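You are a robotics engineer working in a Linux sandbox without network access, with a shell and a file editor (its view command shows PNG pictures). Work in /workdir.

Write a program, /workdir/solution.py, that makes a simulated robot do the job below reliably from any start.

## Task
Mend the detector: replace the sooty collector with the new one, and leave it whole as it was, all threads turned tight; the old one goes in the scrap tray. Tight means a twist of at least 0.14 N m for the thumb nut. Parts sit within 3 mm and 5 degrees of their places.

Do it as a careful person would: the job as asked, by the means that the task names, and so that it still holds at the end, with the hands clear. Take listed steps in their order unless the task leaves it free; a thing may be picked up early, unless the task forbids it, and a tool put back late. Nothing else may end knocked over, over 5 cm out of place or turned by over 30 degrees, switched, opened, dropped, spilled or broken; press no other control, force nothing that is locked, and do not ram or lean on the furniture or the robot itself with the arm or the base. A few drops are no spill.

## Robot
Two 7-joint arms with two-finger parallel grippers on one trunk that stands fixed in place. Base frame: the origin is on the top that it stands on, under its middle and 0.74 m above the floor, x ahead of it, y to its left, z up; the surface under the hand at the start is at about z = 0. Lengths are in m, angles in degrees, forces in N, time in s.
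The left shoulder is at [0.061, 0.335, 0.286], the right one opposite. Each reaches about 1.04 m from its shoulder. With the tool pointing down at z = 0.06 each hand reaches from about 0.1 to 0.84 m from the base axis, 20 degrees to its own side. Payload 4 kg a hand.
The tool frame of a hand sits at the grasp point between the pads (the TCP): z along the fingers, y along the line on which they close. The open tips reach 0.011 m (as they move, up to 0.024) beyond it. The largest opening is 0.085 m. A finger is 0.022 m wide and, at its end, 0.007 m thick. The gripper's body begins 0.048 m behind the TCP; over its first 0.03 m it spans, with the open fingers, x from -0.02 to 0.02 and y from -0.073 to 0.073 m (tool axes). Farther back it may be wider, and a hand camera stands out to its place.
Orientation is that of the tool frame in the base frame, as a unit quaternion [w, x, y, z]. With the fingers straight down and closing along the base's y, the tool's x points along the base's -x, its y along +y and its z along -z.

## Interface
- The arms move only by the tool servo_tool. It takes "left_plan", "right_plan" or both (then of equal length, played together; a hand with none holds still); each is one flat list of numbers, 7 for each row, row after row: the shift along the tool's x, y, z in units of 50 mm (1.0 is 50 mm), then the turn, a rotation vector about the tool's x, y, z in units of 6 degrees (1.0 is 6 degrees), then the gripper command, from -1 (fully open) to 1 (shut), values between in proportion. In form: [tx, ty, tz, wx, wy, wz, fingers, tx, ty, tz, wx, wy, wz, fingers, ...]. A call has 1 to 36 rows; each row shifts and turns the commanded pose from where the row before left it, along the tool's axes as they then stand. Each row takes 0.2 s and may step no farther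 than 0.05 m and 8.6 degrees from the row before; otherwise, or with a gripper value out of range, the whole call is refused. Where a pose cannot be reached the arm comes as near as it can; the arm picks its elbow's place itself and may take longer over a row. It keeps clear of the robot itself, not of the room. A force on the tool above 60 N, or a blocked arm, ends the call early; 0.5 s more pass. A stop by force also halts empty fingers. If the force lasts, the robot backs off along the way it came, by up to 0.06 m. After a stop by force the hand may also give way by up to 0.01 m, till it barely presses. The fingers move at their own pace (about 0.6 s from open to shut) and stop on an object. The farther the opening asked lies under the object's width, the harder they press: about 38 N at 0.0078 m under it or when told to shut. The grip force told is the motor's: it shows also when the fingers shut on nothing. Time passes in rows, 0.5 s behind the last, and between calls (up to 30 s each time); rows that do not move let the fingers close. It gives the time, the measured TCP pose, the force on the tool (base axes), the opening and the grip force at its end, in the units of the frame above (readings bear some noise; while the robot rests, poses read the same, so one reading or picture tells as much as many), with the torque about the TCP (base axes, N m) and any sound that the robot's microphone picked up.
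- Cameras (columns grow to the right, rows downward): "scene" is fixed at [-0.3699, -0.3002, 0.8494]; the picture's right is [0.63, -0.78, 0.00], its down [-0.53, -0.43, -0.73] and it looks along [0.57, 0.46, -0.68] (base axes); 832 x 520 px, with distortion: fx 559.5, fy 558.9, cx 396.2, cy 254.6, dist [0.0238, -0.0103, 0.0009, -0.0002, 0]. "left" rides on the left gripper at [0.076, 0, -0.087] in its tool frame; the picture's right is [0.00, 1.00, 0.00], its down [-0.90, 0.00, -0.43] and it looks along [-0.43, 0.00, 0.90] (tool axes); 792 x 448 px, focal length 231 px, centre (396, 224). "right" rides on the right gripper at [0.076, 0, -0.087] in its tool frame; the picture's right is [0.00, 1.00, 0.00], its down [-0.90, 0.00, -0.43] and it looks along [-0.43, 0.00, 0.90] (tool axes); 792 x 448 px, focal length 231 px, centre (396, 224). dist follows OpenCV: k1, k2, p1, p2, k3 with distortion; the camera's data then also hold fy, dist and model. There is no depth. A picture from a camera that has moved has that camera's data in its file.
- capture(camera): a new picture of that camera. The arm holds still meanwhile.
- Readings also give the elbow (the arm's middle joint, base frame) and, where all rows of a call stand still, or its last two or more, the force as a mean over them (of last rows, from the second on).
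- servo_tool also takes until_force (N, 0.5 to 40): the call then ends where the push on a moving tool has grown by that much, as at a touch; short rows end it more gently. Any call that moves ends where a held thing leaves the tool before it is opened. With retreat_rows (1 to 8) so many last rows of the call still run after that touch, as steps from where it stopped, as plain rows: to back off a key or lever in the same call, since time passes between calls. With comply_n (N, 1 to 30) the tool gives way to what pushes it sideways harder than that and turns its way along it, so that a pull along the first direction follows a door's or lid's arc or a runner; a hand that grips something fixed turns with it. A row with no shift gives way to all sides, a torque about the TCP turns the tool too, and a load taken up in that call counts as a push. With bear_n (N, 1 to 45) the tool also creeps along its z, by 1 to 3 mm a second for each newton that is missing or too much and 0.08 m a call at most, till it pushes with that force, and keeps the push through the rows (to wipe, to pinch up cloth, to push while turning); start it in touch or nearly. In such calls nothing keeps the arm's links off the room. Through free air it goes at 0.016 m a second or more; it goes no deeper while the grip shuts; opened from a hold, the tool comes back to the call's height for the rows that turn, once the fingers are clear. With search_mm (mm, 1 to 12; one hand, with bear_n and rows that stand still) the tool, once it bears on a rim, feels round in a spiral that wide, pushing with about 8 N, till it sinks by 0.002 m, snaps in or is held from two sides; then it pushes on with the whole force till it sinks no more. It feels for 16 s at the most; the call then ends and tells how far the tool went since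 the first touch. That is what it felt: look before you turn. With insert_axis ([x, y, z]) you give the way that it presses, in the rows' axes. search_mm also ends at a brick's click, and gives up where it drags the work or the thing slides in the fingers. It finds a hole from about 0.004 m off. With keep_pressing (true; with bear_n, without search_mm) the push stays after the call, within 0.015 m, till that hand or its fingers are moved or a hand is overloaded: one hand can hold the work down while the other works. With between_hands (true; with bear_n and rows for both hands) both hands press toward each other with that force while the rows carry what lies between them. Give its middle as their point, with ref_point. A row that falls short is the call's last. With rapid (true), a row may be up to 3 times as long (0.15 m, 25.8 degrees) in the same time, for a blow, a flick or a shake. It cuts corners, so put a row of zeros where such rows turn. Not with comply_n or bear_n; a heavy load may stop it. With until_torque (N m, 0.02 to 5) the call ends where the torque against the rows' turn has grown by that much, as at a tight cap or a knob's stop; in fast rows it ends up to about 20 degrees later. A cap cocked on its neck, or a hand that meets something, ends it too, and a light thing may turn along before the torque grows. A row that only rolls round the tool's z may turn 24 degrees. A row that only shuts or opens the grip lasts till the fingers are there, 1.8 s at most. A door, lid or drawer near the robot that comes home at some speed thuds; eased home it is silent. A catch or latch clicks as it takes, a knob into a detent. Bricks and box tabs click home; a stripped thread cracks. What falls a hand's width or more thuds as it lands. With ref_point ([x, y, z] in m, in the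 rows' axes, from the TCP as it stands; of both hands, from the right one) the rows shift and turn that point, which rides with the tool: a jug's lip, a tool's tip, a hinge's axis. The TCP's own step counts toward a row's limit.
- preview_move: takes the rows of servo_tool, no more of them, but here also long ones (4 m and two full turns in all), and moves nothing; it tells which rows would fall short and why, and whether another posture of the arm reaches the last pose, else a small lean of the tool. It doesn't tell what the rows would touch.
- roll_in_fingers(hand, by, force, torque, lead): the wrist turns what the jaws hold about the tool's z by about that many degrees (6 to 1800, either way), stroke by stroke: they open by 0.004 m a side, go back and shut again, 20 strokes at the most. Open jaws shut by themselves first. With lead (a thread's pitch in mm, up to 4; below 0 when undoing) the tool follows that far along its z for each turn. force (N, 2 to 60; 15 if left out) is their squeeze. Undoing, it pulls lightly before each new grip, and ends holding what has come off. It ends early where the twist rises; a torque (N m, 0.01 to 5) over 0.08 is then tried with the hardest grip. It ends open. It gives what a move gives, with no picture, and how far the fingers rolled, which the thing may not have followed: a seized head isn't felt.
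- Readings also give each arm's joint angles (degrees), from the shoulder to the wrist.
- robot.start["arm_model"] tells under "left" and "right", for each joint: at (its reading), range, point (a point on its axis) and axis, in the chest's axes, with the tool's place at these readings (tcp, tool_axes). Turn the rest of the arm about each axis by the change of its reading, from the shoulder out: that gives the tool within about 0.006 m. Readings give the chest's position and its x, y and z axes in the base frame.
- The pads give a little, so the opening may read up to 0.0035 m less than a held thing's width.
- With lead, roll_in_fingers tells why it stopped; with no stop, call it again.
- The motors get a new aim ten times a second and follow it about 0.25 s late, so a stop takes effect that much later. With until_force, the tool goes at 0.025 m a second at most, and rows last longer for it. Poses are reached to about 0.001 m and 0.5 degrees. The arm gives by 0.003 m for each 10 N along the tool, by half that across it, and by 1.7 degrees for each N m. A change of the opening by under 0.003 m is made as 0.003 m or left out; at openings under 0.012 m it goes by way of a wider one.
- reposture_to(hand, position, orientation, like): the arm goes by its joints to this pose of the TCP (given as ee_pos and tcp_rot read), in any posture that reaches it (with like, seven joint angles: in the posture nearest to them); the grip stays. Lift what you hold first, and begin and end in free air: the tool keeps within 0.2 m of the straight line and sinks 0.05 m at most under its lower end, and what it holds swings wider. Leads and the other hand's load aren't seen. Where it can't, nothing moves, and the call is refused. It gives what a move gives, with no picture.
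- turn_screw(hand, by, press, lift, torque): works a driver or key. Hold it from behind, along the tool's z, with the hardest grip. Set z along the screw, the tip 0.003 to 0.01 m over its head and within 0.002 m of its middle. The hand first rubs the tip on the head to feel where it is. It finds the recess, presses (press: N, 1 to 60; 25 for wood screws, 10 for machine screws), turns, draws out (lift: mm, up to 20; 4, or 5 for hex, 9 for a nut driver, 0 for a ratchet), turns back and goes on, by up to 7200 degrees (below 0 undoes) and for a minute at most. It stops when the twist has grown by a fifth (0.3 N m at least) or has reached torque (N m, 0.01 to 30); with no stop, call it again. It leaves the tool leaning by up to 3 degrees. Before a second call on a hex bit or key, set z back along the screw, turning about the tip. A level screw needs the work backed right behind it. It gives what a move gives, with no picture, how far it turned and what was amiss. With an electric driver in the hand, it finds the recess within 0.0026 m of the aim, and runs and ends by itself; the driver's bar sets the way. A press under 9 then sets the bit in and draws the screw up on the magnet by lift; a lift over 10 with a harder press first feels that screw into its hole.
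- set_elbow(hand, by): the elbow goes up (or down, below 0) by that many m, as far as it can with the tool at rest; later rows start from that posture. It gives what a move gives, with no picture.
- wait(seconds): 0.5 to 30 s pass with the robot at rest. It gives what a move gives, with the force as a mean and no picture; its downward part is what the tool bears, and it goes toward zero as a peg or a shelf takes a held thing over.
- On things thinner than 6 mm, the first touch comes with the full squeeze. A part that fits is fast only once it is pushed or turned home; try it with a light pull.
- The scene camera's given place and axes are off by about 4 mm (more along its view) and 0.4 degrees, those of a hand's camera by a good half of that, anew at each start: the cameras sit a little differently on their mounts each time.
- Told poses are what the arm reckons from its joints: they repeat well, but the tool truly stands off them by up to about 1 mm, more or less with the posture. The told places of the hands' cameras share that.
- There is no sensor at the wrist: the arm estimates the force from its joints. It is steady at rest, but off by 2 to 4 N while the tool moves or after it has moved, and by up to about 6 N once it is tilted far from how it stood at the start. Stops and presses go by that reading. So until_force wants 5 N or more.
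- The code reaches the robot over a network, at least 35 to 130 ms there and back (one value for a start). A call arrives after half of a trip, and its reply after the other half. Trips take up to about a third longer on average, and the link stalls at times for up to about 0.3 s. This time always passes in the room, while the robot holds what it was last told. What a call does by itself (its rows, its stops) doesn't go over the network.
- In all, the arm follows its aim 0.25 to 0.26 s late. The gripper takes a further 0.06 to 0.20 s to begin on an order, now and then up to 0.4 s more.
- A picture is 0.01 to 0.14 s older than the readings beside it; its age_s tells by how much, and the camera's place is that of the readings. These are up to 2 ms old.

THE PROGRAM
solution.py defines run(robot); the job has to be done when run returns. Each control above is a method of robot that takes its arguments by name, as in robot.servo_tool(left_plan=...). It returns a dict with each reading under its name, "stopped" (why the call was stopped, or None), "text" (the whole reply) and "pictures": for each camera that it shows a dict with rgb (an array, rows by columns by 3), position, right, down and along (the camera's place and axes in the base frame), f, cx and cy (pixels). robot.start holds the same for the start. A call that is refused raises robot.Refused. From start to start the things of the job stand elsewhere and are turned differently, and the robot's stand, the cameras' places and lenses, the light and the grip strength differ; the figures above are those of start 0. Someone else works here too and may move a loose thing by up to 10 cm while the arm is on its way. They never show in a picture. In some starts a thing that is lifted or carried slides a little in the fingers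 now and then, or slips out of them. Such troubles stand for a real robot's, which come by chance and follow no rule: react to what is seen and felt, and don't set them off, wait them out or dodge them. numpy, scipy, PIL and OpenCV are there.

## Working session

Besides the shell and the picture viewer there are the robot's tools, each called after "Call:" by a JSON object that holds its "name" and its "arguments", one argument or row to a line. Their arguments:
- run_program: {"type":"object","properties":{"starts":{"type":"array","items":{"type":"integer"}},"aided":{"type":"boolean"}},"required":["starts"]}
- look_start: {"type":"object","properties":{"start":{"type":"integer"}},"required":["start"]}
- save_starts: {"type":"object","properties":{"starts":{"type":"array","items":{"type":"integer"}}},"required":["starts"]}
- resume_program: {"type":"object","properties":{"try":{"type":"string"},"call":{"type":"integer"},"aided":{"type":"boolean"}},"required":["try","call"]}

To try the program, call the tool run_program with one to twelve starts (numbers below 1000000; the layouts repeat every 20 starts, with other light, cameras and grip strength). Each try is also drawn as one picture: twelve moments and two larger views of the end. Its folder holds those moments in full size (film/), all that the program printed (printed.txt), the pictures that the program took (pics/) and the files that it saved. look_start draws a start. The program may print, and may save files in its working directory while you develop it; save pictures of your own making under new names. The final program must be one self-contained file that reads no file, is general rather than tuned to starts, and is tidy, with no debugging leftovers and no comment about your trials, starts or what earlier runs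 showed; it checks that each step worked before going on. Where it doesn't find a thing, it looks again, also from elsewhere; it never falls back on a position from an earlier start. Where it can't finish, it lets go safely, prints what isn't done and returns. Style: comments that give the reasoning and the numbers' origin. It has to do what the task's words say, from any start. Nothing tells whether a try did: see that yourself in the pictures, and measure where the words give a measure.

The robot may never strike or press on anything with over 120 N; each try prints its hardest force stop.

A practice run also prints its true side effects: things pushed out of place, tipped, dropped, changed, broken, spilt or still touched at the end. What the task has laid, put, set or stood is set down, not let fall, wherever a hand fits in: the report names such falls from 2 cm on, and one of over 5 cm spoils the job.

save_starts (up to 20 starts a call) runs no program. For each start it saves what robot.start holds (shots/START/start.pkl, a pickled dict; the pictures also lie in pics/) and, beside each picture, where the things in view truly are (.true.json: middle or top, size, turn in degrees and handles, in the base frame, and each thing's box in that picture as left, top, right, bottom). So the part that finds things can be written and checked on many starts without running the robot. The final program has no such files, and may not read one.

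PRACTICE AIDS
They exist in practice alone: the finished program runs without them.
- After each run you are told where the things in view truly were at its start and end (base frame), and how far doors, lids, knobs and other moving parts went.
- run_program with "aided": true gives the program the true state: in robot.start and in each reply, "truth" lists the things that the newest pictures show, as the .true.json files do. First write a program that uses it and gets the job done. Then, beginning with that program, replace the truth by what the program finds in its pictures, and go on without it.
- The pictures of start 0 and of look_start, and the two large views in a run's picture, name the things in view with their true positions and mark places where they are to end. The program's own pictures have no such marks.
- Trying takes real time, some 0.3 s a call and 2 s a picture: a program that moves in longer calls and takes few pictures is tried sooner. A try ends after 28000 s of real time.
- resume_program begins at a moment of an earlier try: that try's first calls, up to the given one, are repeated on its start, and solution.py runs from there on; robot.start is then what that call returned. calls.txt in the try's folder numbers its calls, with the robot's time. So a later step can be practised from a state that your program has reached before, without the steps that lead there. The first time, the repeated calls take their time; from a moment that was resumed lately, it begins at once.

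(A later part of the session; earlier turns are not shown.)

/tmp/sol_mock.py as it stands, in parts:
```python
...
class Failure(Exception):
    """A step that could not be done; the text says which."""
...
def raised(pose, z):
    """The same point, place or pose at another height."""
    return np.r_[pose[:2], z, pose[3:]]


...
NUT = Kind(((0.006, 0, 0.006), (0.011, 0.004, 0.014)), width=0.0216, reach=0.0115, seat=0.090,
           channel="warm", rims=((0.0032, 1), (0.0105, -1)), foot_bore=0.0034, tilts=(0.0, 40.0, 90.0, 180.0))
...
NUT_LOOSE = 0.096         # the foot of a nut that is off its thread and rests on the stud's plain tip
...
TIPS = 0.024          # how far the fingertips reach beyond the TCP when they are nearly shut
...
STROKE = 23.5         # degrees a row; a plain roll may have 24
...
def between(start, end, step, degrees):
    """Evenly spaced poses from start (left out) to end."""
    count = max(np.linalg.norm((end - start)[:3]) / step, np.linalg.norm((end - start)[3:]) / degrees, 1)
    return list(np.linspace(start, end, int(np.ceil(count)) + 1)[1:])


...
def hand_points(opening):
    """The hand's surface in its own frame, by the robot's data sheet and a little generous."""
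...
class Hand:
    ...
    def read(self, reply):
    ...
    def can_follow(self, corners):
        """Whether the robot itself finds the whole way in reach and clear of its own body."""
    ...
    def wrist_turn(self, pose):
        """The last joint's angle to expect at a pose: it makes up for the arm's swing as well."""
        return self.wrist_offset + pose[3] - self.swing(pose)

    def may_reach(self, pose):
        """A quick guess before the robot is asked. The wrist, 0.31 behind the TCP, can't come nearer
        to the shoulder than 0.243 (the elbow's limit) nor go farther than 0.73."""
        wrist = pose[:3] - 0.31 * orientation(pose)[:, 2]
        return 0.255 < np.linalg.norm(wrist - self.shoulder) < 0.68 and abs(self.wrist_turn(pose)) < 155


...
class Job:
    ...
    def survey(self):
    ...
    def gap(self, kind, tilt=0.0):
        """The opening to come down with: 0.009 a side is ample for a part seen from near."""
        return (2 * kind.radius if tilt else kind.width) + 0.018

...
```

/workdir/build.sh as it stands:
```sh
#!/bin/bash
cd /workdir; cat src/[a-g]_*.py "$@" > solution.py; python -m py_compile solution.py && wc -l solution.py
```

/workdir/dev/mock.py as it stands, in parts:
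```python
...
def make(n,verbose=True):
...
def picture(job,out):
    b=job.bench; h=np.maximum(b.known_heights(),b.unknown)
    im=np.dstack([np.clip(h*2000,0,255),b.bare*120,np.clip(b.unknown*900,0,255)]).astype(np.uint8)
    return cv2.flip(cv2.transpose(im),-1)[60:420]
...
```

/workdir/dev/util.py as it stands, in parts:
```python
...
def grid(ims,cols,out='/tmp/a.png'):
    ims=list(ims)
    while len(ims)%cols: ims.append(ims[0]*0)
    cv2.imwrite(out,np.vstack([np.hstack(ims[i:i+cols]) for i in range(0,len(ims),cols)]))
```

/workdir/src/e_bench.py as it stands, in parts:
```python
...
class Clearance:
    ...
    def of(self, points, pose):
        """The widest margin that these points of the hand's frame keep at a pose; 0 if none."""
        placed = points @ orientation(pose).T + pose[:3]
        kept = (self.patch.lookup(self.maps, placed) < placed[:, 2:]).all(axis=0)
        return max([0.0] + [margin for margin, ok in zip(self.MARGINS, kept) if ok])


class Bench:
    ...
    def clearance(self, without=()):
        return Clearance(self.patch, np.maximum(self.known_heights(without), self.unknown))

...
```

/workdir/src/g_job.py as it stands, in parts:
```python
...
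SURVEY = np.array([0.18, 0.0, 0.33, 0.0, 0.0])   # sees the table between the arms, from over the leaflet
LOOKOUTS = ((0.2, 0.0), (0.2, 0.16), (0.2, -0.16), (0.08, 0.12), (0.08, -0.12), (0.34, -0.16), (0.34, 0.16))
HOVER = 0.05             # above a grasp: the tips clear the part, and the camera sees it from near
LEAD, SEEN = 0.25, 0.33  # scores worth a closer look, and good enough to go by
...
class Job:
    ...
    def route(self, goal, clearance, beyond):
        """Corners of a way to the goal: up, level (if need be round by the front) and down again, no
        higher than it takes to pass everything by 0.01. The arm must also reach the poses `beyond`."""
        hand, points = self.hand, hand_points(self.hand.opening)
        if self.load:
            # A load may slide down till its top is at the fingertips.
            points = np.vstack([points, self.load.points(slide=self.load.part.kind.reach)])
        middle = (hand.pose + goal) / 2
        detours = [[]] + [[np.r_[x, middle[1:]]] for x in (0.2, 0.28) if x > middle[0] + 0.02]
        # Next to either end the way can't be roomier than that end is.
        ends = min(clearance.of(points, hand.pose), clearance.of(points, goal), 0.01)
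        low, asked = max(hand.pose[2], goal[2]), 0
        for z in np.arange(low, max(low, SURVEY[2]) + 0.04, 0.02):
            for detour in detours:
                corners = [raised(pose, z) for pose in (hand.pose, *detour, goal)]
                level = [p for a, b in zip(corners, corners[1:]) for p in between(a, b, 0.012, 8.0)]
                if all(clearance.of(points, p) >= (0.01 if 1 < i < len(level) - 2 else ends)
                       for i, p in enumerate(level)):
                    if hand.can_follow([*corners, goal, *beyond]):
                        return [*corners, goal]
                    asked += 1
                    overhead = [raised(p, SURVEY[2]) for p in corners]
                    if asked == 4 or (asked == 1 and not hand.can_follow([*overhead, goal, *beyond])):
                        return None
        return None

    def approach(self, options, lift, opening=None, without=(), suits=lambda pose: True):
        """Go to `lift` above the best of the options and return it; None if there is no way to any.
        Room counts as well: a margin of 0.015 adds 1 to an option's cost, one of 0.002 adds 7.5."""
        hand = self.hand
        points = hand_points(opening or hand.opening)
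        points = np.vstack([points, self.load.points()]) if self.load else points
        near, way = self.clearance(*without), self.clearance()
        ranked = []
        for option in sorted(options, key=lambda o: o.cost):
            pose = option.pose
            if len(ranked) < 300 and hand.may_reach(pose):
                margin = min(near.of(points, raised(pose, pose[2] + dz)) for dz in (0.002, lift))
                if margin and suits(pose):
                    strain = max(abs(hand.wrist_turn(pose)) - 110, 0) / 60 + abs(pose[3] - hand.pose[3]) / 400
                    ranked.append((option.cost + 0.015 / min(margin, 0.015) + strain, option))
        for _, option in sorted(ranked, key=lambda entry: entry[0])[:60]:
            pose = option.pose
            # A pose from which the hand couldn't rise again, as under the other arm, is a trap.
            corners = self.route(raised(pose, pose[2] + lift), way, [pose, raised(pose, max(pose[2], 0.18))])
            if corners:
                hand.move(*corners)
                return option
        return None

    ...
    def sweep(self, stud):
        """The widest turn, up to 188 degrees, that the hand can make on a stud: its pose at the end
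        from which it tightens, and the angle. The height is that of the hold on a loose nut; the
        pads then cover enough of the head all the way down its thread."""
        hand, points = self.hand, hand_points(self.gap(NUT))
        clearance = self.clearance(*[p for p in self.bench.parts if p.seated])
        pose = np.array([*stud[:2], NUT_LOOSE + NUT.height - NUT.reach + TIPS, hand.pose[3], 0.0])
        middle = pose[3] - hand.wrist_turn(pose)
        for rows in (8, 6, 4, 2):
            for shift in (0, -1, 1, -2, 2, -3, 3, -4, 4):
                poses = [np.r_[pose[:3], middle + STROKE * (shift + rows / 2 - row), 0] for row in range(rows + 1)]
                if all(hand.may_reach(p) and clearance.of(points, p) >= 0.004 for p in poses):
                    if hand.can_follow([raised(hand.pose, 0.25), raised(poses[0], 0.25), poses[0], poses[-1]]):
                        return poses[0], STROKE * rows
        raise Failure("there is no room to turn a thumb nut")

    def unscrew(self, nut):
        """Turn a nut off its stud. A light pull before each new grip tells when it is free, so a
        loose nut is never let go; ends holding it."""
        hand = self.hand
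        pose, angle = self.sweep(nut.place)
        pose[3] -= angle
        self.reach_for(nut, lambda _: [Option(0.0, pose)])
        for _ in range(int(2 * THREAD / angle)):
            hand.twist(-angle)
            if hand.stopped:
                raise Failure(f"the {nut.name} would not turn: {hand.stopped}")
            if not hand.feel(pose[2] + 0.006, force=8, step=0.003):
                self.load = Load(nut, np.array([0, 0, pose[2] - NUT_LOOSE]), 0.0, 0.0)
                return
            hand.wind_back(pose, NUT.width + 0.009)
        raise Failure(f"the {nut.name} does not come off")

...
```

```bash
cd /workdir && timeout 550 python dev/mock.py -v 0 2>&1 | cut -c1-200 | tail -80
```

```text
   finding the parts
     -> (0.0, [0.135, 0.129, 0.16, 40.312, 0.0], 0.0)
     -> (0.0, [0.135, 0.129, 0.16, -34.688, 0.0], 0.0)
     -> (0.0, [0.135, 0.129, 0.16, -109.688, 0.0], 0.0)
     -> (0.0, [0.135, 0.129, 0.16, -184.688, 0.0], 0.0)
     -> (0.0, [0.115, 0.045, 0.104, -120.0, 0.0], 0.0)
     -> (1.2, [0.115, 0.045, 0.164, -30.0, 0.0], 0.0)
   taking off the first nut
     sweep [ 0.137  0.084  0.122 -6.655  0.   ] 188.0
     -> (0.0, [0.137, 0.084, 0.122, -194.655, 0.0], 0.0)
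     -> (np.float64(0.6), [0.242, 0.22, 0.026, -30.0, 0.0], 0.0)
   taking off the second nut
     sweep [ 0.137  0.184  0.122 -4.695  0.   ] 188.0
     -> (0.0, [0.137, 0.184, 0.122, -192.695, 0.0], 0.0)
     -> (np.float64(0.7), [0.21, 0.012, 0.026, 0.0, 0.0], 0.0)
   taking off the clamp plate
     -> (np.float64(0.7), [0.137, 0.134, 0.105, -90.241, 0.0], np.float64(0.0))
     -> (np.float64(1.0), [0.034, 0.172, 0.025, -90.0, -0.0], 0.0)
   taking off the chimney
     -> (np.float64(0.7), [0.137, 0.134, 0.108, -90.241, 0.0], np.float64(0.0))
     -> (np.float64(0.9), [0.242, 0.14, 0.058, -30.0, -0.0], 0.0)
   taking off the insulator ring
     -> (np.float64(0.7), [0.137, 0.134, 0.085, -30.241, 0.0], np.float64(0.0))
     -> (np.float64(1.1), [0.226, 0.3, 0.026, -30.0, -0.0], 0.0)
   scrapping the sooty collector
     -> (np.float64(0.7), [0.134, 0.134, 0.089, -0.241, -12.0], np.float64(0.0))
     -> (np.float64(0.5), [0.119, -0.138, 0.045, -120.0, -12.0], 0.0)
     -> (0.0, [0.118, -0.14, 0.16, -120.0, 0.0], 0.0)
   fitting the new collector
     -> (np.float64(0.7), [0.115, 0.047, 0.039, -105.0, 0.0], np.float64(0.0))
     -> (np.int64(0), [0.137, 0.134, 0.099, -105.0, -0.0], 0.0)
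   fitting the insulator ring
     -> (np.float64(0.0), [0.226, 0.3, 0.026, -30.0, 0.0], np.float64(0.0))
     -> (np.int64(0), [0.137, 0.134, 0.122, -30.241, -0.0], 0.0)
   fitting the chimney
     -> (np.float64(0.0), [0.242, 0.14, 0.058, -30.0, 0.0], np.float64(0.0))
     -> (np.int64(0), [0.137, 0.134, 0.154, -90.241, -0.0], 0.0)
   fitting the clamp plate
     -> (np.float64(0.0), [0.034, 0.172, 0.024, -90.0, 0.0], np.float64(0.0))
     -> (np.int64(0), [0.137, 0.134, 0.144, -90.241, -0.0], 0.0)
   screwing on the first nut
     -> (np.float64(0.0), [0.242, 0.22, 0.027, -30.0, 0.0], np.float64(0.0))
     sweep [ 0.137  0.084  0.122 -6.587  0.   ] 188.0
     -> (0, [0.137, 0.084, 0.129, -6.587, -0.0], 0.0)
   screwing on the second nut
     -> (np.float64(0.0), [0.21, 0.012, 0.027, 0.0, 0.0], np.float64(0.0))
     sweep [ 0.137  0.184  0.122 -4.972  0.   ] 188.0
     -> (0, [0.137, 0.184, 0.129, -4.972, -0.0], 0.0)
   tightening the first nut again
     sweep [ 0.137  0.084  0.122 -6.542  0.   ] 188.0
     -> (0.0, [0.137, 0.084, 0.122, -6.542, 0.0], 0.0)
   checking the scrap tray
     -> (0.0, [0.118, -0.14, 0.16, 0.0, 0.0], 0.0)
0 OK sim 270s previews 39 bad 0 cpu 33 [('first t', 0.24, 0.22), ('second ', 0.21, 0.01), ('clamp p', 0.03, 0.17), ('chimney', 0.24, 0.14), ('insulat', 0.23, 0.3), ('sooty c', 0.12, -0.14)]
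```

```bash
cd /workdir && (timeout 570 python dev/mock.py 1 2 3 4 5 6 7 8 9 > /tmp/o1 2>&1 & timeout 570 python dev/mock.py 10 11 12 13 14 15 18 19 > /tmp/o2 2>&1; wait; cat /tmp/o1 /tmp/o2 | cut -c1-250)
```

```text
1 OK sim 298s previews 39 bad 0 cpu 36 [('first t', 0.16, 0.22), ('second ', 0.15, -0.0), ('clamp p', 0.19, -0.07), ('chimney', 0.16, 0.16), ('insulat', 0.15, 0.06), ('sooty c', 0.02, -0.16)]
2 OK sim 276s previews 39 bad 0 cpu 36 [('first t', 0.05, 0.14), ('second ', 0.05, 0.2), ('clamp p', 0.26, -0.15), ('chimney', 0.05, 0.08), ('insulat', 0.0, 0.17), ('sooty c', 0.12, -0.16)]
3 OK sim 289s previews 39 bad 0 cpu 34 [('first t', 0.23, 0.27), ('second ', 0.03, 0.14), ('clamp p', 0.16, -0.02), ('chimney', 0.18, 0.32), ('insulat', 0.0, 0.19), ('sooty c', 0.12, -0.16)]
4 OK sim 274s previews 39 bad 0 cpu 36 [('first t', 0.24, 0.22), ('second ', 0.05, 0.14), ('clamp p', 0.23, 0.32), ('chimney', 0.24, 0.09), ('insulat', 0.02, 0.2), ('sooty c', 0.18, -0.04)]
5 OK sim 284s previews 43 bad 1 cpu 43 [('first t', 0.26, 0.09), ('second ', 0.24, 0.17), ('clamp p', 0.19, 0.28), ('chimney', 0.03, 0.11), ('insulat', 0.29, 0.03), ('sooty c', 0.18, -0.06), ('new col', 0.31, 0.14)]
6 OK sim 321s previews 41 bad 0 cpu 32 [('first t', 0.05, 0.17), ('second ', 0.03, 0.11), ('clamp p', 0.32, -0.31), ('chimney', 0.16, -0.05), ('insulat', 0.0, 0.2), ('sooty c', 0.12, -0.16), ('new col', -0.01, 0.14)]
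7 OK sim 297s previews 40 bad 0 cpu 35 [('first t', 0.05, 0.14), ('second ', 0.23, 0.27), ('clamp p', 0.16, -0.04), ('chimney', 0.18, 0.32), ('insulat', 0.29, 0.3), ('sooty c', 0.12, -0.16), ('new col', 0.0, 0.17)]
8 OK sim 267s previews 39 bad 0 cpu 31 [('first t', 0.26, 0.14), ('second ', 0.05, 0.16), ('clamp p', 0.23, -0.0), ('chimney', 0.03, 0.09), ('insulat', 0.21, 0.32), ('sooty c', 0.12, -0.16)]
9 OK sim 265s previews 39 bad 0 cpu 34 [('first t', 0.05, 0.16), ('second ', 0.24, 0.2), ('clamp p', 0.26, 0.08), ('chimney', 0.03, 0.09), ('insulat', 0.21, 0.28), ('sooty c', 0.12, -0.16)]
   wrong lead [0.183 0.209 0.    0.    0.   ]
   wrong lead [0.138 0.106 0.    0.    0.   ]
10 FAIL taking off the second nut there is no room to turn a thumb nut
11 OK sim 268s previews 39 bad 0 cpu 37 [('first t', 0.26, 0.17), ('second ', 0.23, 0.25), ('clamp p', 0.23, -0.02), ('chimney', 0.03, 0.14), ('insulat', 0.15, -0.04), ('sooty c', 0.12, -0.16)]
12 OK sim 280s previews 40 bad 0 cpu 45 [('first t', 0.26, 0.14), ('second ', 0.24, 0.22), ('clamp p', 0.24, 0.32), ('chimney', 0.03, 0.16), ('insulat', 0.26, 0.04), ('sooty c', 0.17, -0.05), ('new col', 0.29, 0.09)]
13 OK sim 270s previews 39 bad 0 cpu 34 [('first t', 0.26, 0.09), ('second ', 0.24, 0.17), ('clamp p', 0.27, -0.04), ('chimney', 0.03, 0.12), ('insulat', 0.19, 0.24), ('sooty c', 0.14, -0.08)]
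14 OK sim 272s previews 39 bad 0 cpu 32 [('first t', 0.05, 0.14), ('second ', 0.19, -0.02), ('clamp p', 0.24, -0.13), ('chimney', 0.13, -0.02), ('insulat', 0.02, 0.2), ('sooty c', 0.12, -0.16)]
15 FAIL taking off the second nut found no clear way to the second thumb nut
18 OK sim 269s previews 39 bad 0 cpu 28 [('first t', 0.26, 0.06), ('second ', 0.23, 0.27), ('clamp p', 0.23, -0.04), ('chimney', 0.02, 0.14), ('insulat', 0.24, 0.17), ('sooty c', 0.12, -0.16)]
19 FAIL tightening the first nut again found no clear way to the first thumb nut
```

```bash
cd /workdir && (timeout 570 python dev/mock.py -v 10 15 > /tmp/o1 2>&1 & timeout 570 python dev/mock.py -v 19 > /tmp/o2 2>&1; wait; (grep -v "^      pv" /tmp/o1 | tail -32; grep "pv" /tmp/o1 | head; tail -22 /tmp/o2) | cut -c1-150); grep -n "def sweep" -A26 src_old/*job*.py
```

```text
     -> (0.0, [0.135, 0.183, 0.16, -33.763, 0.0], 0.0)
     -> (0.0, [0.135, 0.183, 0.16, -108.763, 0.0], 0.0)
     -> (0.0, [0.135, 0.183, 0.16, -183.763, 0.0], 0.0)
     -> (0.6, [0.183, 0.209, 0.134, -180.0, 0.0], 0.0)
     -> (0.6, [0.183, 0.209, 0.134, 0.0, 0.0], 0.0)
   wrong lead [0.183 0.209 0.    0.    0.   ]
     -> (0.0, [0.138, 0.106, 0.104, -90.0, 0.0], 0.0)
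     -> (0.0, [0.138, 0.106, 0.104, -240.0, 0.0], 0.0)
   wrong lead [0.138 0.106 0.    0.    0.   ]
     -> (0.0, [0.046, -0.102, 0.104, -210.0, 0.0], 0.0)
     -> (0.0, [0.046, -0.102, 0.104, -120.0, 0.0], 0.0)
   taking off the first nut
     sweep [ 0.137  0.136  0.122 -5.735  0.   ] 188.0
     -> (0.0, [0.137, 0.136, 0.122, -193.735, 0.0], 0.0)
     -> (np.float64(0.6), [0.242, 0.268, 0.026, -30.0, 0.0], 0.0)
   taking off the second nut
10 FAIL taking off the second nut there is no room to turn a thumb nut
   finding the parts
     -> (0.0, [0.039, 0.129, 0.16, 52.058, 0.0], 0.0)
     -> (0.0, [0.039, 0.129, 0.16, -22.942, 0.0], 0.0)
     -> (0.0, [0.039, 0.129, 0.16, -97.942, 0.0], 0.0)
     -> (0.0, [0.039, 0.129, 0.16, -172.942, 0.0], 0.0)
     -> (0.0, [0.162, 0.088, 0.104, -30.0, 0.0], 0.0)
     -> (0.8, [0.162, 0.088, 0.104, -180.0, 15.0], 0.0)
   taking off the first nut
     sweep [ 3.8000e-02  8.4000e-02  1.2200e-01 -5.8846e+01  0.0000e+00] 94.0
     -> (0.0, [0.038, 0.084, 0.122, -152.846, 0.0], 0.0)
     -> (np.float64(0.6), [0.162, 0.172, 0.026, -60.0, 0.0], 0.0)
   taking off the second nut
     sweep [3.8000e-02 1.8400e-01 1.2200e-01 5.3199e+01 0.0000e+00] 94.0
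     -> None
15 FAIL taking off the second nut found no clear way to the second thumb nut
     -> (np.int64(0), [0.062, -0.135, 0.099, 0.0, -0.0], 0.0)
   fitting the insulator ring
     -> (np.float64(0.0), [0.178, -0.196, 0.026, 90.0, 0.0], np.float64(0.0))
     -> (np.int64(0), [0.062, -0.135, 0.122, 89.811, -0.0], 0.0)
   fitting the chimney
     -> (np.float64(0.0), [0.162, -0.26, 0.058, 180.0, 0.0], np.float64(0.0))
     -> (np.int64(0), [0.062, -0.135, 0.154, 89.811, -0.0], 0.0)
   fitting the clamp plate
     -> (np.float64(0.0), [0.21, -0.036, 0.024, 90.0, 0.0], np.float64(0.0))
     -> (np.int64(0), [0.062, -0.135, 0.144, 89.811, -0.0], 0.0)
   screwing on the first nut
     -> (np.float64(0.0), [0.178, -0.132, 0.027, 60.0, 0.0], np.float64(0.0))
     sweep [ 0.062 -0.185  0.122 43.492  0.   ] 94.0
     -> (0, [0.062, -0.185, 0.129, 43.492, -0.0], 0.0)
   screwing on the second nut
     -> (np.float64(0.7), [0.146, -0.052, 0.027, 0.0, 0.0], np.float64(0.0))
     sweep [ 6.20000e-02 -8.50000e-02  1.22000e-01  1.84627e+02  0.00000e+00] 188.0
     -> (0, [0.062, -0.085, 0.129, 184.627, -0.0], 0.0)
   tightening the first nut again
     sweep [ 0.062 -0.185  0.122 43.408  0.   ] 94.0
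     -> None
19 FAIL tightening the first nut again found no clear way to the first thumb nut
451:    def sweep(self, point):
452-        """The widest range of yaws (low, high), up to 192 degrees, through which the hand can turn a nut."""
453-        hand, points = self.hand, hand_points(self.gap(NUT))
454-        clearance = self.clearance(*[p for p in self.bench.parts if p.seated])
455-        pose = np.array([*point[:2], NUT.seat + NUT.grip, hand.pose[3], 0.0])
456-        middle = pose[3] - hand.wrist_turn(pose)
457-        for span in (192.0, 144.0, 96.0, 48.0):
458-            for shift in (0, -24, 24, -48, 48, -72, 72, -96, 96):
459-                poses = [np.r_[pose[:3], middle + shift + d, 0] for d in np.arange(-span / 2, span / 2 + 1, STROKE)]
460-                if all(hand.may_reach(p) and clearance.of(points, p) >= 0.004 for p in poses):
461-                    way = [raised(hand.pose, 0.25), raised(poses[0], 0.25), poses[0], poses[-1]]
462-                    if hand.can_follow(way):
463-                        return poses[0][3], poses[-1][3]
464-        raise Failure("there is no room to turn a thumb nut")
465-
466-    def stroke(self, degrees, rate=STROKE, back=True, **options):
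467-        """Grip, roll the wrist (above 0 tightens), and with `back` open and roll back again.
468-        Returns how far the shut fingers turned. The pads are long enough for the nut's whole travel,
469-        and the arm gives by the half millimetre of one stroke, so the height stays."""
470-        hand, count = self.hand, int(np.ceil(abs(degrees) / rate))
471-        start = hand.pose[3]
472-        hand.expected_width, hand.fingers = None, SHUT
473-        rows = [hand.row()] + [hand.row(degrees=(0, 0, degrees / count))] * count
474-        if back:
475-            count = int(np.ceil(abs(degrees) / STROKE))
476-            hand.fingers = 1 - 2 * (NUT.width + 0.009) / 0.085
477-            rows += [hand.row()] + [hand.row(degrees=(0, 0, -degrees / count))] * count
```

```bash
cd /workdir && grep -v "  T \|reply" runs/022_start10/log.txt | cut -c1-150 | tail -12; cat > /tmp/t4.py <<'EOF'
import sys; sys.path.insert(0,'/workdir/dev')
from mock import *
ims=[]
for n in [int(a) for a in sys.argv[1:]]:
    r,job=make(n); job.survey(); b=job.bench; h=job.hand
    pts=S.hand_points(job.gap(S.NUT)); cl=job.clearance(*[p for p in b.parts if p.seated])
    for st in b.studs:
        pose=np.array([*st,0.1225,h.pose[3],0]); mid=pose[3]-h.wrist_turn(pose)
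        print(n,st.round(3),'mid',round(mid))
        for dz in (0,0.05):
            print('  ',dz,' '.join(f"{mid+d:.0f}:{cl.of(pts,np.r_[st,0.1225+dz,mid+d,0])*1000:.0f}" for d in np.arange(-7,8)*23.5))
    ims.append(picture(job,None))
grid(ims,3)
EOF
python /tmp/t4.py 10 15 19
```

```text
   wrong lead [0.183 0.209 0.    0.    0.   ]
   wrong lead [0.138 0.106 0.    0.    0.   ]
10 [0.137 0.136] mid -100
   0 -264:10 -241:10 -217:10 -194:10 -170:10 -147:10 -123:10 -100:10 -76:10 -53:10 -29:10 -6:10 18:10 41:10 65:10
   0.05 -264:22 -241:22 -217:22 -194:22 -170:22 -147:22 -123:22 -100:22 -76:22 -53:22 -29:22 -6:22 18:22 41:22 65:22
10 [0.138 0.236] mid -98
   0 -263:10 -239:10 -216:10 -192:10 -169:2 -145:2 -122:2 -98:0 -75:0 -51:0 -28:0 -4:0 19:0 43:2 66:4
   0.05 -263:22 -239:22 -216:22 -192:22 -169:2 -145:2 -122:2 -98:0 -75:0 -51:0 -28:0 -4:0 19:0 43:2 66:4
15 [0.038 0.084] mid -59
   0 -223:0 -200:0 -176:0 -153:10 -129:10 -106:10 -82:10 -59:7 -35:0 -12:0 12:0 35:0 59:0 82:0 106:0
   0.05 -223:0 -200:0 -176:0 -153:22 -129:22 -106:22 -82:22 -59:7 -35:0 -12:0 12:0 35:0 59:0 82:0 106:0
15 [0.038 0.184] mid -59
   0 -224:10 -200:10 -177:10 -153:10 -130:0 -106:4 -83:2 -59:4 -36:10 -12:10 11:10 35:10 58:10 82:10 105:10
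   0.05 -224:22 -200:22 -177:22 -153:22 -130:0 -106:4 -83:2 -59:4 -36:22 -12:22 11:22 35:22 58:22 82:22 105:22
19 [ 0.062 -0.185] mid 91
   0 -74:10 -50:10 -27:10 -3:10 20:10 44:10 67:0 91:4 114:0 138:10 161:10 185:10 208:10 232:10 255:10
   0.05 -74:22 -50:22 -27:22 -3:22 20:22 44:10 67:0 91:4 114:0 138:10 161:22 185:22 208:22 232:22 255:22
19 [ 0.062 -0.085] mid 91
   0 -74:0 -50:0 -27:0 -3:10 20:7 44:7 67:10 91:10 114:10 138:10 161:10 185:10 208:7 232:4 255:10
   0.05 -74:0 -50:0 -27:0 -3:10 20:7 44:7 67:15 91:22 114:22 138:22 161:22 185:10 208:7 232:4 255:10grep: runs/022_start10/log.txt: No such file or directory
```

View /tmp/a.png

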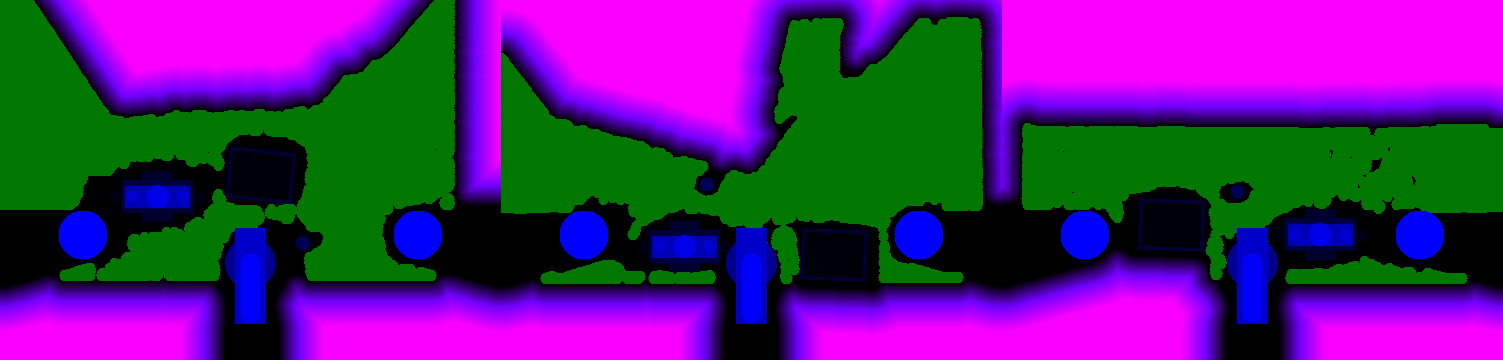

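```bash
cd /workdir && python - <<'EOF'
p='src/g_job.py'; s=open(p).read()
old=s[s.index("        # Next to either end the way can't be roomier"):s.index("    def approach(self")]
new='''        # Next to either end the way can't be roomier than that end is.
        ends = min(clearance.of(points, hand.pose), clearance.of(points, goal), 0.01)
        low, asked = max(hand.pose[2], goal[2]), 0
        heights = np.arange(low, max(low, SURVEY[2]) + 0.04, 0.02)
        # High up only the robot itself is near, and of that it keeps clear by its own model as well.
        for z, margin in [(z, 0.01) for z in heights] + [(z, 0.002) for z in heights if z > 0.2]:
            for detour in detours:
                corners = [raised(pose, z) for pose in (hand.pose, *detour, goal)]
                level = [p for a, b in zip(corners, corners[1:]) for p in between(a, b, 0.012, 8.0)]
                if all(clearance.of(points, p) >= (margin if 1 < i < len(level) - 2 else min(ends, margin))
                       for i, p in enumerate(level)):
                    if hand.can_follow([*corners, goal, *beyond]):
                        return [*corners, goal]
                    asked += 1
                    overhead = [raised(p, SURVEY[2]) for p in corners]
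                    if asked == 4 or (asked == 1 and not hand.can_follow([*overhead, goal, *beyond])):
                        return None
        return None

'''
s=s.replace(old,new)
old=s[s.index("        pose = np.array([*stud[:2], NUT_LOOSE + NUT.height"):s.index("    def unscrew(self")]
new='''        pose = np.array([*stud[:2], NUT_LOOSE + NUT.height - NUT.reach + TIPS, hand.pose[3], 0.0])
        step = STROKE / 2
        poses = [np.r_[pose[:3], pose[3] - hand.wrist_turn(pose) - step * i, 0] for i in range(-13, 14)]
        free = [hand.may_reach(p) and clearance.of(points, p) >= 0.004 for p in poses]
        for count in (16, 12, 8, 6, 4, 2):
            for first in sorted(range(len(poses) - count), key=lambda i: abs(i + count / 2 - 13)):
                start, end = poses[first], poses[first + count]
                way = [raised(hand.pose, 0.25), raised(start, 0.25), start, end, raised(end, 0.25)]
                if all(free[first:first + count + 1]) and hand.can_follow(way):
                    return start, step * count
        raise Failure("there is no room to turn a thumb nut")

'''
s=s.replace(old,new)
open(p,'w').write(s)
EOF
(timeout 570 python dev/mock.py -v 10 15 > /tmp/o1 2>&1 & timeout 570 python dev/mock.py -v 19 > /tmp/o2 2>&1; wait; cat /tmp/o1 /tmp/o2| grep "sweep\|OK\|FAIL" | cut -c1-250)
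```

```text
     sweep [ 0.137  0.136  0.122 -5.735  0.   ] 188.0
     sweep [ 1.3800e-01  2.3600e-01  1.2200e-01 -1.8025e+02  0.0000e+00] 70.5
     sweep [ 0.137  0.136  0.122 -5.565  0.   ] 188.0
     sweep [ 1.38000e-01  2.36000e-01  1.22000e-01 -1.80206e+02  0.00000e+00] 70.5
     sweep [ 0.137  0.136  0.122 -5.524  0.   ] 188.0
10 OK sim 314s previews 45 bad 0 cpu 41 [('first t', 0.24, 0.27), ('second ', 0.21, 0.32), ('clamp p', 0.03, 0.14), ('chimney', 0.26, 0.17), ('insulat', 0.26, 0.08), ('sooty c', 0.18, -0.02), ('new col', 0.1, 0.08)]
     sweep [ 3.8000e-02  8.4000e-02  1.2200e-01 -5.8846e+01  0.0000e+00] 94.0
     sweep [3.8000e-02 1.8400e-01 1.2200e-01 4.1449e+01 0.0000e+00] 94.0
15 FAIL taking off the second nut found no clear way to the second thumb nut
     sweep [ 6.20000e-02 -1.85000e-01  1.22000e-01  2.31739e+02  0.00000e+00] 94.0
     sweep [ 6.20000e-02 -8.50000e-02  1.22000e-01  1.84613e+02  0.00000e+00] 188.0
     sweep [ 6.20000e-02 -1.85000e-01  1.22000e-01  2.31552e+02  0.00000e+00] 94.0
     sweep [ 6.20000e-02 -8.50000e-02  1.22000e-01  1.84531e+02  0.00000e+00] 188.0
     sweep [ 6.20000e-02 -1.85000e-01  1.22000e-01  2.31408e+02  0.00000e+00] 94.0
19 OK sim 276s previews 39 bad 0 cpu 28 [('first t', 0.16, -0.08), ('second ', 0.18, -0.16), ('clamp p', 0.21, -0.32), ('chimney', 0.21, -0.02), ('insulat', 0.23, -0.13), ('sooty c', 0.08, 0.16)]
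```

```bash
cd /workdir && python - <<'EOF'
p='src/g_job.py'; s=open(p).read()
s=s.replace('''        detours = [[]] + [[np.r_[x, middle[1:]]] for x in (0.2, 0.28) if x > middle[0] + 0.02]
''','''        detours = [[]] + [[middle + [x, y, 0, 0, 0]] for x, y in DETOURS]
''')
s=s.replace("up, level (if need be round by the front) and down again, no","up, level (if need be with a bend) and down again, no")
s=s.replace('''HOVER = 0.05 ''','''DETOURS = ((0.06, 0), (0, 0.05), (0, -0.05), (0.13, 0), (0.2, 0))     # to get round the post or an arm's foot
HOVER = 0.05 ''')
open(p,'w').write(s)
EOF
(timeout 570 python dev/mock.py 15 1 > /tmp/o1 2>&1 & timeout 570 python dev/mock.py 5 > /tmp/o2 2>&1; wait; cat /tmp/o1 /tmp/o2| grep "sweep\|OK\|FAIL" | cut -c1-250); ./build.sh dev/shim.py
```

```text
15 OK sim 294s previews 39 bad 0 cpu 36 [('first t', 0.16, 0.17), ('second ', 0.11, 0.2), ('clamp p', 0.15, -0.08), ('chimney', 0.18, 0.25), ('insulat', 0.24, -0.15), ('sooty c', 0.02, -0.16)]
1 OK sim 290s previews 38 bad 0 cpu 38 [('first t', 0.16, 0.22), ('second ', 0.15, -0.0), ('clamp p', 0.19, -0.07), ('chimney', 0.16, 0.16), ('insulat', 0.15, 0.06), ('sooty c', 0.02, -0.16)]
5 OK sim 284s previews 44 bad 2 cpu 48 [('first t', 0.26, 0.09), ('second ', 0.24, 0.17), ('clamp p', 0.19, 0.28), ('chimney', 0.03, 0.11), ('insulat', 0.29, 0.03), ('sooty c', 0.18, -0.06), ('new col', 0.31, 0.14)]
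1542 solution.py
```

Call:
{"name": "run_program", "arguments": {
  "starts": [2,10,15,19],
  "aided": true
}}

```text
start 2: the program ran to its end; ended at 804 s after 468 calls; force stops 0; side effects: none; picture: runs/023_start2/film.png
truly, at the start (base frame, m): new collector middle [0.182, -0.018, 0.022], turned 170.0 degrees; detector chimney middle [0.138, 0.135, 0.083], turned -90.0 degrees; clamp plate middle [0.138, 0.135, 0.085], turned -90.0 degrees; thumb nut middle [0.138, 0.185, 0.097], turned -90.0 degrees; thumb nut middle [0.138, 0.085, 0.097], turned -90.0 degrees; scrap tray top [0.118, -0.165, 0.004], turned -90.0 degrees; leaflet middle [0.337, 0.163, 0.133], turned -86.0 degrees
truly, at the end (base frame, m): insulator ring middle [0.138, 0.136, 0.049], turned -91.0 degrees; new collector middle [0.138, 0.136, 0.07], turned 178.0 degrees; insulator ring middle [0.0, 0.205, 0.007], turned -115.0 degrees; detector chimney middle [0.129, -0.052, 0.033], turned 121.0 degrees; clamp plate middle [0.259, -0.148, 0.005], turned -60.0 degrees; thumb nut middle [0.035, 0.091, 0.007], turned -137.0 degrees; thumb nut middle [0.052, 0.172, 0.007], turned 26.0 degrees; sooty collector middle [0.12, -0.164, 0.026], turned -35.0 degrees; scrap tray top [0.118, -0.165, 0.004], turned -90.0 degrees; leaflet middle [0.337, 0.163, 0.133], turned -86.0 degrees; scrap tray middle [0.118, -0.165, 0.013], turned -90.0 degrees
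Stopped while fitting the insulator ring: could not keep hold of the insulator ring.
Not done: fitting the insulator ring; fitting the chimney; fitting the clamp plate; screwing on the first nut; screwing on the second nut; tightening the first nut again; checking the scrap tray.

start 10: the program ran to its end; ended at 1115 s after 703 calls; force stops 0; side effects: none; picture: runs/023_start10/film.png
truly, at the start (base frame, m): new collector middle [0.045, -0.105, 0.022], turned 128.0 degrees; detector chimney middle [0.138, 0.185, 0.083], turned -90.0 degrees; clamp plate middle [0.138, 0.185, 0.085], turned -90.0 degrees; thumb nut middle [0.138, 0.235, 0.097], turned -90.0 degrees; thumb nut middle [0.138, 0.135, 0.097], turned -90.0 degrees; scrap tray top [0.181, -0.021, 0.004], turned -95.0 degrees; leaflet middle [0.42, 0.073, 0.133], turned -87.0 degrees; scrap tray middle [0.181, -0.021, 0.013], turned -95.0 degrees
truly, at the end (base frame, m): insulator ring middle [0.138, 0.185, 0.049], turned -90.0 degrees; new collector middle [0.034, 0.09, 0.022], turned -37.0 degrees; insulator ring middle [0.257, 0.188, 0.007], turned -150.0 degrees; detector chimney middle [0.033, 0.171, 0.033], turned -120.0 degrees; clamp plate middle [0.226, -0.148, 0.005], turned -150.0 degrees; thumb nut middle [0.259, 0.108, 0.007], turned -134.0 degrees; thumb nut middle [0.24, 0.269, 0.007], turned -16.0 degrees; sooty collector middle [0.18, -0.02, 0.026], turned -89.0 degrees; scrap tray top [0.181, -0.021, 0.004], turned -95.0 degrees; scrap tray middle [0.181, -0.021, 0.013], turned -95.0 degrees; leaflet middle [0.42, 0.073, 0.133], turned -87.0 degrees
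Stopped while fitting the new collector: could not keep hold of the new collector.
Not done: fitting the new collector; fitting the insulator ring; fitting the chimney; fitting the clamp plate; screwing on the first nut; screwing on the second nut; tightening the first nut again; checking the scrap tray.

start 15: the program ran to its end; ended at 693 s after 419 calls; force stops 0; side effects: none; picture: runs/023_start15/film.png
truly, at the start (base frame, m): new collector middle [0.162, 0.089, 0.022], turned 103.0 degrees; detector chimney middle [0.038, 0.135, 0.083], turned -90.0 degrees; clamp plate middle [0.038, 0.135, 0.085], turned -90.0 degrees; thumb nut middle [0.038, 0.185, 0.097], turned -90.0 degrees; thumb nut middle [0.038, 0.085, 0.097], turned -90.0 degrees; scrap tray top [0.018, -0.165, 0.004], turned -90.0 degrees; leaflet middle [0.346, 0.171, 0.133], turned -107.0 degrees
truly, at the end (base frame, m): insulator ring middle [0.038, 0.135, 0.049], turned -90.0 degrees; new collector middle [0.13, 0.123, 0.022], turned 58.0 degrees; insulator ring middle [0.114, 0.203, 0.007], turned -92.0 degrees; detector chimney middle [0.112, 0.027, 0.033], turned 0.0 degrees; clamp plate middle [0.145, -0.086, 0.005], turned 90.0 degrees; thumb nut middle [0.177, 0.251, 0.007], turned -23.0 degrees; thumb nut middle [0.162, 0.172, 0.007], turned 0.0 degrees; sooty collector middle [0.019, -0.163, 0.026], turned 134.0 degrees; scrap tray top [0.018, -0.165, 0.004], turned -90.0 degrees; scrap tray middle [0.018, -0.165, 0.013], turned -90.0 degrees
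Stopped while fitting the new collector: could not get the fingers around the new collector.
Not done: fitting the new collector; fitting the insulator ring; fitting the chimney; fitting the clamp plate; screwing on the first nut; screwing on the second nut; tightening the first nut again; checking the scrap tray.

start 19: the program ran to its end; ended at 1378 s after 762 calls; force stops 0; side effects: fid nut0 on the floor; picture: runs/023_start19/film.png
truly, at the start (base frame, m): new collector middle [0.148, 0.03, 0.022], turned 59.0 degrees; detector chimney middle [0.062, -0.135, 0.083], turned 90.0 degrees; clamp plate middle [0.062, -0.135, 0.085], turned 90.0 degrees; thumb nut middle [0.062, -0.185, 0.097], turned 90.0 degrees; thumb nut middle [0.062, -0.085, 0.097], turned 90.0 degrees; sooty collector middle [0.062, -0.135, 0.07], turned 90.0 degrees; scrap tray top [0.082, 0.165, 0.004], turned 90.0 degrees
truly, at the end (base frame, m): detector chimney middle [0.062, -0.135, 0.083], turned 90.0 degrees; clamp plate middle [0.061, -0.136, 0.085], turned 90.0 degrees; thumb nut middle [0.144, -0.069, 0.007], turned -162.0 degrees; sooty collector middle [0.081, 0.162, 0.026], turned 121.0 degrees; scrap tray top [0.082, 0.165, 0.004], turned 90.0 degrees; leaflet middle [-0.239, -0.089, 0.133], turned 93.0 degrees; scrap tray middle [0.082, 0.165, 0.013], turned 90.0 degrees
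Stopped while screwing on the first nut: found no clear way to the first thumb nut.
Not done: screwing on the first nut; screwing on the second nut; tightening the first nut again; checking the scrap tray.
```

```bash
cd /workdir && cut -c1-170 runs/023_start2/log.txt | grep -v "twist\|= feel 0.128" | sed -n '1,150p'
```

```text
0 t=0 STEP finding the parts
          T 
5 t=9 = find_tray -> None ([0.1200 -0.1650] 88.000) 
7 t=14 = approach -> O(0.0 [0.1380 0.1350 0.1600 41.2 0.0] t0) 
11 t=20 = approach -> O(0.0 [0.1380 0.1350 0.1600 -33.8 0.0] t0) 
15 t=25 = approach -> O(0.0 [0.1380 0.1350 0.1600 -108.8 0.0] t0) 
19 t=30 = approach -> O(0.0 [0.1380 0.1350 0.1600 -183.8 0.0] t0) 
21 t=31 = fit -> ([0.1397 0.0856 0.0900 0.0 0.0] 1.000) 
21 t=31 = fit -> ([0.1394 0.1844 0.0900 0.0 0.0] 0.990) 
21 t=31 = fit -> ([0.1397 0.1350 0.0500 0.0 0.0] 0.740) 
21 t=31 = fit -> ([0.1393 0.0858 0.0900 0.0 0.0] 0.958) 
21 t=31 = fit -> ([0.1390 0.1846 0.0900 0.0 0.0] 1.000) 
21 t=31 = fit -> ([0.1391 0.1351 0.0500 0.0 0.0] 0.729) 
21 t=31 = fit -> ([0.1390 0.0864 0.0900 0.0 0.0] 0.906) 
21 t=31 = fit -> ([0.1389 0.1851 0.0900 0.0 0.0] 0.990) 
21 t=31 = fit -> ([0.1391 0.1356 0.0500 0.0 0.0] 0.749) 
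21 t=31 = fit -> ([0.1398 0.0866 0.0900 -0.0 0.0] 0.854) 
21 t=31 = fit -> ([0.1393 0.1853 0.0900 0.0 0.0] 0.958) 
21 t=31 = fit -> ([0.1399 0.1359 0.0500 0.0 0.0] 0.531) 
21 t=31 = calibrate -> ([0.1395 0.0855 0.1393 0.2 0.1 0.1] 0.904) 
21 t=31 = find_tray -> None ([0.1200 -0.1620] 88.000) 
21 t=31 > search new collector (V V V V V)
21 t=31   = locate -> list10 
21 t=31   = locate -> list10 
21 t=31   = locate -> list10 
21 t=31   = locate -> list10 
21 t=31   = locate -> list10 
21 t=31   = leads -> ([0.1843 -0.0177 0.0000 0.0 0.0] [0.1848 -0.0186 0.0000 0.0 0.0] [0.1834 -0.0160 0.0000 0.0 0.0] [0.1835 -0.0184 0.0000 0.0 0.0]) cpu10
23 t=46   = approach -> O(0.0 [0.1843 -0.0177 0.1040 -240.0 0.0] t0) 
27 t=53   = approach -> O(0.0 [0.1843 -0.0177 0.1040 -120.0 0.0] t0) 
29 t=54   = locate -> ((0.473 [0.1833 -0.0177 0.0000 0.0 0.0])) 
29 t=54   = fit -> ([0.1840 -0.0172 0.0000 0.0 0.0] 0.485) 
29 t=54   = sight -> True new collector [0.1840 -0.0172 0.0000 0.0 0.0] 
          T new c[0.182, -0.018, 0.022]y170.0t0 
29 t=54 STEP taking off the first nut
          T new c[0.182, -0.018, 0.022]y170.0t0 detec[0.138, 0.135, 0.083]y-90.0t0 clamp[0.138, 0.135, 0.085]y-90.0t0 thumb[0.138, 0.185, 0.097]y-90.0t0 thumb[0.138, 0.08
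29 t=54 > carry first thumb nut
29 t=54   > take first thumb nut 0.000
29 t=54     > unscrew first thumb nut
29 t=54       > sweep [0.1395 0.0855 0.0900 90.1 0.0]
30 t=54       < sweep -> ([0.1395 0.0855 0.1225 -24.7 0.0] 188.000) 
33 t=60       = approach -> O(0.0 [0.1395 0.0855 0.1225 -212.7 0.0] t0) 
37 t=65       = feel 0.122 -> False 122.000 
37 t=65       = reach_for -> (O(0.0 [0.1395 0.0855 0.1225 -212.7 0.0] t0) False) first thumb nut [0.1395 0.0855 0.0900 90.1 0.0] 
39 t=69       = feel 0.129 -> True 123.400 
42 t=77       = feel 0.129 -> True 123.000 
45 t=85       = feel 0.129 -> True 123.100 
48 t=94       = feel 0.129 -> True 122.800 
51 t=101       = feel 0.129 -> True 123.500 
54 t=109       = feel 0.129 -> True 122.400 
57 t=117       = feel 0.129 -> True 123.100 
60 t=126       = feel 0.129 -> True 123.200 
63 t=134       = feel 0.129 -> True 122.600 
66 t=142       = feel 0.129 -> True 123.000 
69 t=150       = feel 0.129 -> True 122.900 
72 t=158       = feel 0.129 -> False 126.600 
73 t=160     = feel 0.143 -> False 142.700 
73 t=160   > park 0.000
75 t=164     = approach -> O(0.5 [0.0500 0.1720 0.0265 0.0 0.0] t0) 
76 t=166     = feel 0.011 -> True 25.400 
78 t=168     = set_down [0.0500 0.1720 0.0265 0.0 0.0] -> None [0.0508 0.1724 0.0763 0.2 0.1] 
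78 t=168 STEP taking off the second nut
          T new c[0.182, -0.018, 0.022]y170.0t0 detec[0.138, 0.135, 0.083]y-90.0t0 clamp[0.138, 0.135, 0.085]y-90.0t0 thumb[0.138, 0.185, 0.097]y-90.0t0 thumb[0.052, 0.17
78 t=168 > carry second thumb nut
78 t=168   > take second thumb nut 0.000
78 t=168     > unscrew second thumb nut
78 t=168       > sweep [0.1393 0.1855 0.0900 90.1 0.0]
79 t=168       < sweep -> ([0.1393 0.1855 0.1225 41.9 0.0] 188.000) 
82 t=176       = approach -> O(0.0 [0.1393 0.1855 0.1225 -146.1 0.0] t0) 
86 t=180       = feel 0.122 -> False 122.600 
86 t=180       = reach_for -> (O(0.0 [0.1393 0.1855 0.1225 -146.1 0.0] t0) False) second thumb nut [0.1393 0.1855 0.0900 90.1 0.0] 
88 t=185       = feel 0.129 -> True 123.500 
91 t=194       = feel 0.129 -> True 123.300 
94 t=203       = feel 0.129 -> True 122.400 
97 t=211       = feel 0.129 -> True 123.400 
100 t=220       = feel 0.129 -> True 123.200 
103 t=228       = feel 0.129 -> True 123.400 
106 t=237       = feel 0.129 -> True 122.900 
109 t=246       = feel 0.129 -> True 123.200 
112 t=254       = feel 0.129 -> True 123.100 
115 t=263       = feel 0.129 -> True 123.200 
118 t=272       = feel 0.129 -> True 123.700 
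121 t=281       = feel 0.129 -> False 128.000 
122 t=282     = feel 0.145 -> False 144.800 
122 t=282   > park 0.000
124 t=289     = approach -> O(0.4 [0.0340 0.0920 0.0265 -90.0 0.0] t0) 
125 t=291     = feel 0.011 -> True 25.300 
127 t=294     = set_down [0.0340 0.0920 0.0265 -90.0 0.0] -> None [0.0340 0.0917 0.0757 -90.2 -0.0] 
127 t=294 STEP taking off the clamp plate
          T new c[0.182, -0.018, 0.022]y170.0t0 detec[0.138, 0.135, 0.083]y-90.0t0 clamp[0.138, 0.135, 0.085]y-90.0t0 thumb[0.035, 0.091, 0.007]y-137.0t0 thumb[0.052, 0.1
127 t=294 > carry clamp plate
127 t=294   > take clamp plate 0.000
130 t=297     = approach -> O(0.7 [0.1394 0.1355 0.1045 -89.9 0.0] t0) 
134 t=301     = feel 0.105 -> False 104.300 
134 t=301     = reach_for -> (O(0.7 [0.1394 0.1355 0.1045 -89.9 0.0] t0) False) clamp plate [0.1394 0.1355 0.0800 90.1 0.0] 
136 t=304     = grip -> None 42.100 [0.0001 0.0000 0.0250] 0.000 0.000 False 
137 t=307     = feel 0.155 -> False 155.300 
137 t=307   > park 0.000
139 t=311     = approach -> O(2.5 [0.2580 -0.1481 0.0250 -60.0 0.0] t0) 
140 t=313     = feel 0.010 -> True 29.400 
142 t=316     = set_down [0.2580 -0.1481 0.0250 -60.0 0.0] -> None [0.2575 -0.1481 0.0797 -60.0 -0.1] 
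142 t=316 STEP taking off the chimney
          T new c[0.182, -0.018, 0.022]y170.0t0 detec[0.138, 0.135, 0.083]y-90.0t0 clamp[0.259, -0.148, 0.005]y-60.0t0 thumb[0.035, 0.091, 0.007]y-137.0t0 thumb[0.052, 0.
142 t=316 > carry chimney
142 t=316   > take chimney 0.000
145 t=322     = approach -> O(0.0 [0.1394 0.1355 0.1080 90.1 0.0] t0) 
149 t=327     = feel 0.108 -> False 108.100 
149 t=327     = reach_for -> (O(0.0 [0.1394 0.1355 0.1080 90.1 0.0] t0) False) chimney [0.1394 0.1355 0.0500 90.1 0.0] 
151 t=329     = grip -> None 28.100 [0.0000 0.0000 0.0588] 0.405 0.000 False 
152 t=333     = feel 0.188 -> False 186.600 
152 t=333   > park 0.000
154 t=340     = approach -> O(1.8 [0.1302 -0.0524 0.0588 -60.0 0.4] t0) 
155 t=343     = feel 0.044 -> True 58.800 
157 t=346     = set_down [0.1302 -0.0524 0.0588 -60.0 0.4] -> None [0.1298 -0.0530 0.1089 -59.8 0.5] 
157 t=346 STEP taking off the insulator ring
          T new c[0.182, -0.018, 0.022]y170.0t0 detec[0.129, -0.052, 0.033]y121.0t0 clamp[0.259, -0.148, 0.005]y-60.0t0 thumb[0.035, 0.091, 0.007]y-137.0t0 thumb[0.052, 0
157 t=346 > carry insulator ring
157 t=346   > take insulator ring 0.000
160 t=349     = approach -> O(0.7 [0.1394 0.1355 0.0850 -59.9 0.0] t0) 
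164 t=353     = feel 0.085 -> False 84.800 
164 t=353     = reach_for -> (O(0.7 [0.1394 0.1355 0.0850 -59.9 0.0] t0) False) insulator ring [0.1394 0.1355 0.0590 90.1 0.0] 
166 t=356     = grip -> None 29.700 [0.0003 0.0000 0.0261] -0.131 0.000 False 
167 t=359     = feel 0.135 -> False 135.100 
167 t=359   > park 0.000
169 t=365     = approach -> O(1.3 [0.0018 0.2040 0.0261 -180.0 -0.1] t0) 
170 t=367     = feel 0.011 -> True 26.400 
172 t=370     = set_down [0.0018 0.2040 0.0261 -180.0 -0.1] -> None [0.0017 0.2041 0.0763 -179.9 0.0] 
172 t=370 STEP scrapping the sooty collector
          T insul[0.138, 0.135, 0.049]y-91.0t0 new c[0.182, -0.018, 0.022]y170.0t0 insul[0.002, 0.204, 0.007]y148.0t0 detec[0.129, -0.052, 0.033]y121.0t0 clamp[0.259, -0.
172 t=370 = pitch_for_tray -> -12.000 
172 t=370 > carry sooty collector f -12.000
172 t=370   > take sooty collector -12.000
175 t=373     = approach -> O(0.7 [0.1418 0.1355 0.0888 -179.9 -12.0] t0) 
179 t=377     = feel 0.089 -> False 88.000 
179 t=377     = reach_for -> (O(0.7 [0.1418 0.1355 0.0888 -179.9 -12.0] t0) False) sooty collector [0.1394 0.1355 0.0480 90.1 0.0] 
181 t=379     = grip -> None 15.900 [0.0065 0.0000 0.0404] -11.820 0.000 False 
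182 t=382     = feel 0.131 -> False 131.900 
184 t=386   = approach -> O(0.0 [0.1210 -0.1603 0.0449 -120.0 -11.8] t0) 
186 t=387   = find_tray -> None ([0.1200 -0.1620] 88.000) 
187 t=392   = feel 0.030 -> True 44.900 
189 t=394   = set_down [0.1210 -0.1603 0.0449 -120.0 -11.8] -> None [0.1214 -0.1611 0.0948 -119.9 -12.0] 
189 t=394 > scrapped
191 t=396   = approach -> O(0.0 [0.1206 -0.1625 0.1600 -120.0 0.0] t0) 
193 t=398   = find_tray -> None ([0.1200 -0.1650] 92.000) 
193 t=398   = locate -> ((0.664 [0.1216 -0.1635 0.0040 0.0 0.0])) 
193 t=398   = fit -> ([0.1215 -0.1638 0.0040 -119.9 0.0] 0.737) 
193 t=398   = sight -> True sooty collector [0.1215 -0.1638 0.0040 -119.9 0.0] 
          T sooty[0.12, -0.164, 0.026]y-35.0t0 
193 t=398 < scrapped -> True 
193 t=398 STEP fitting the new collector
```

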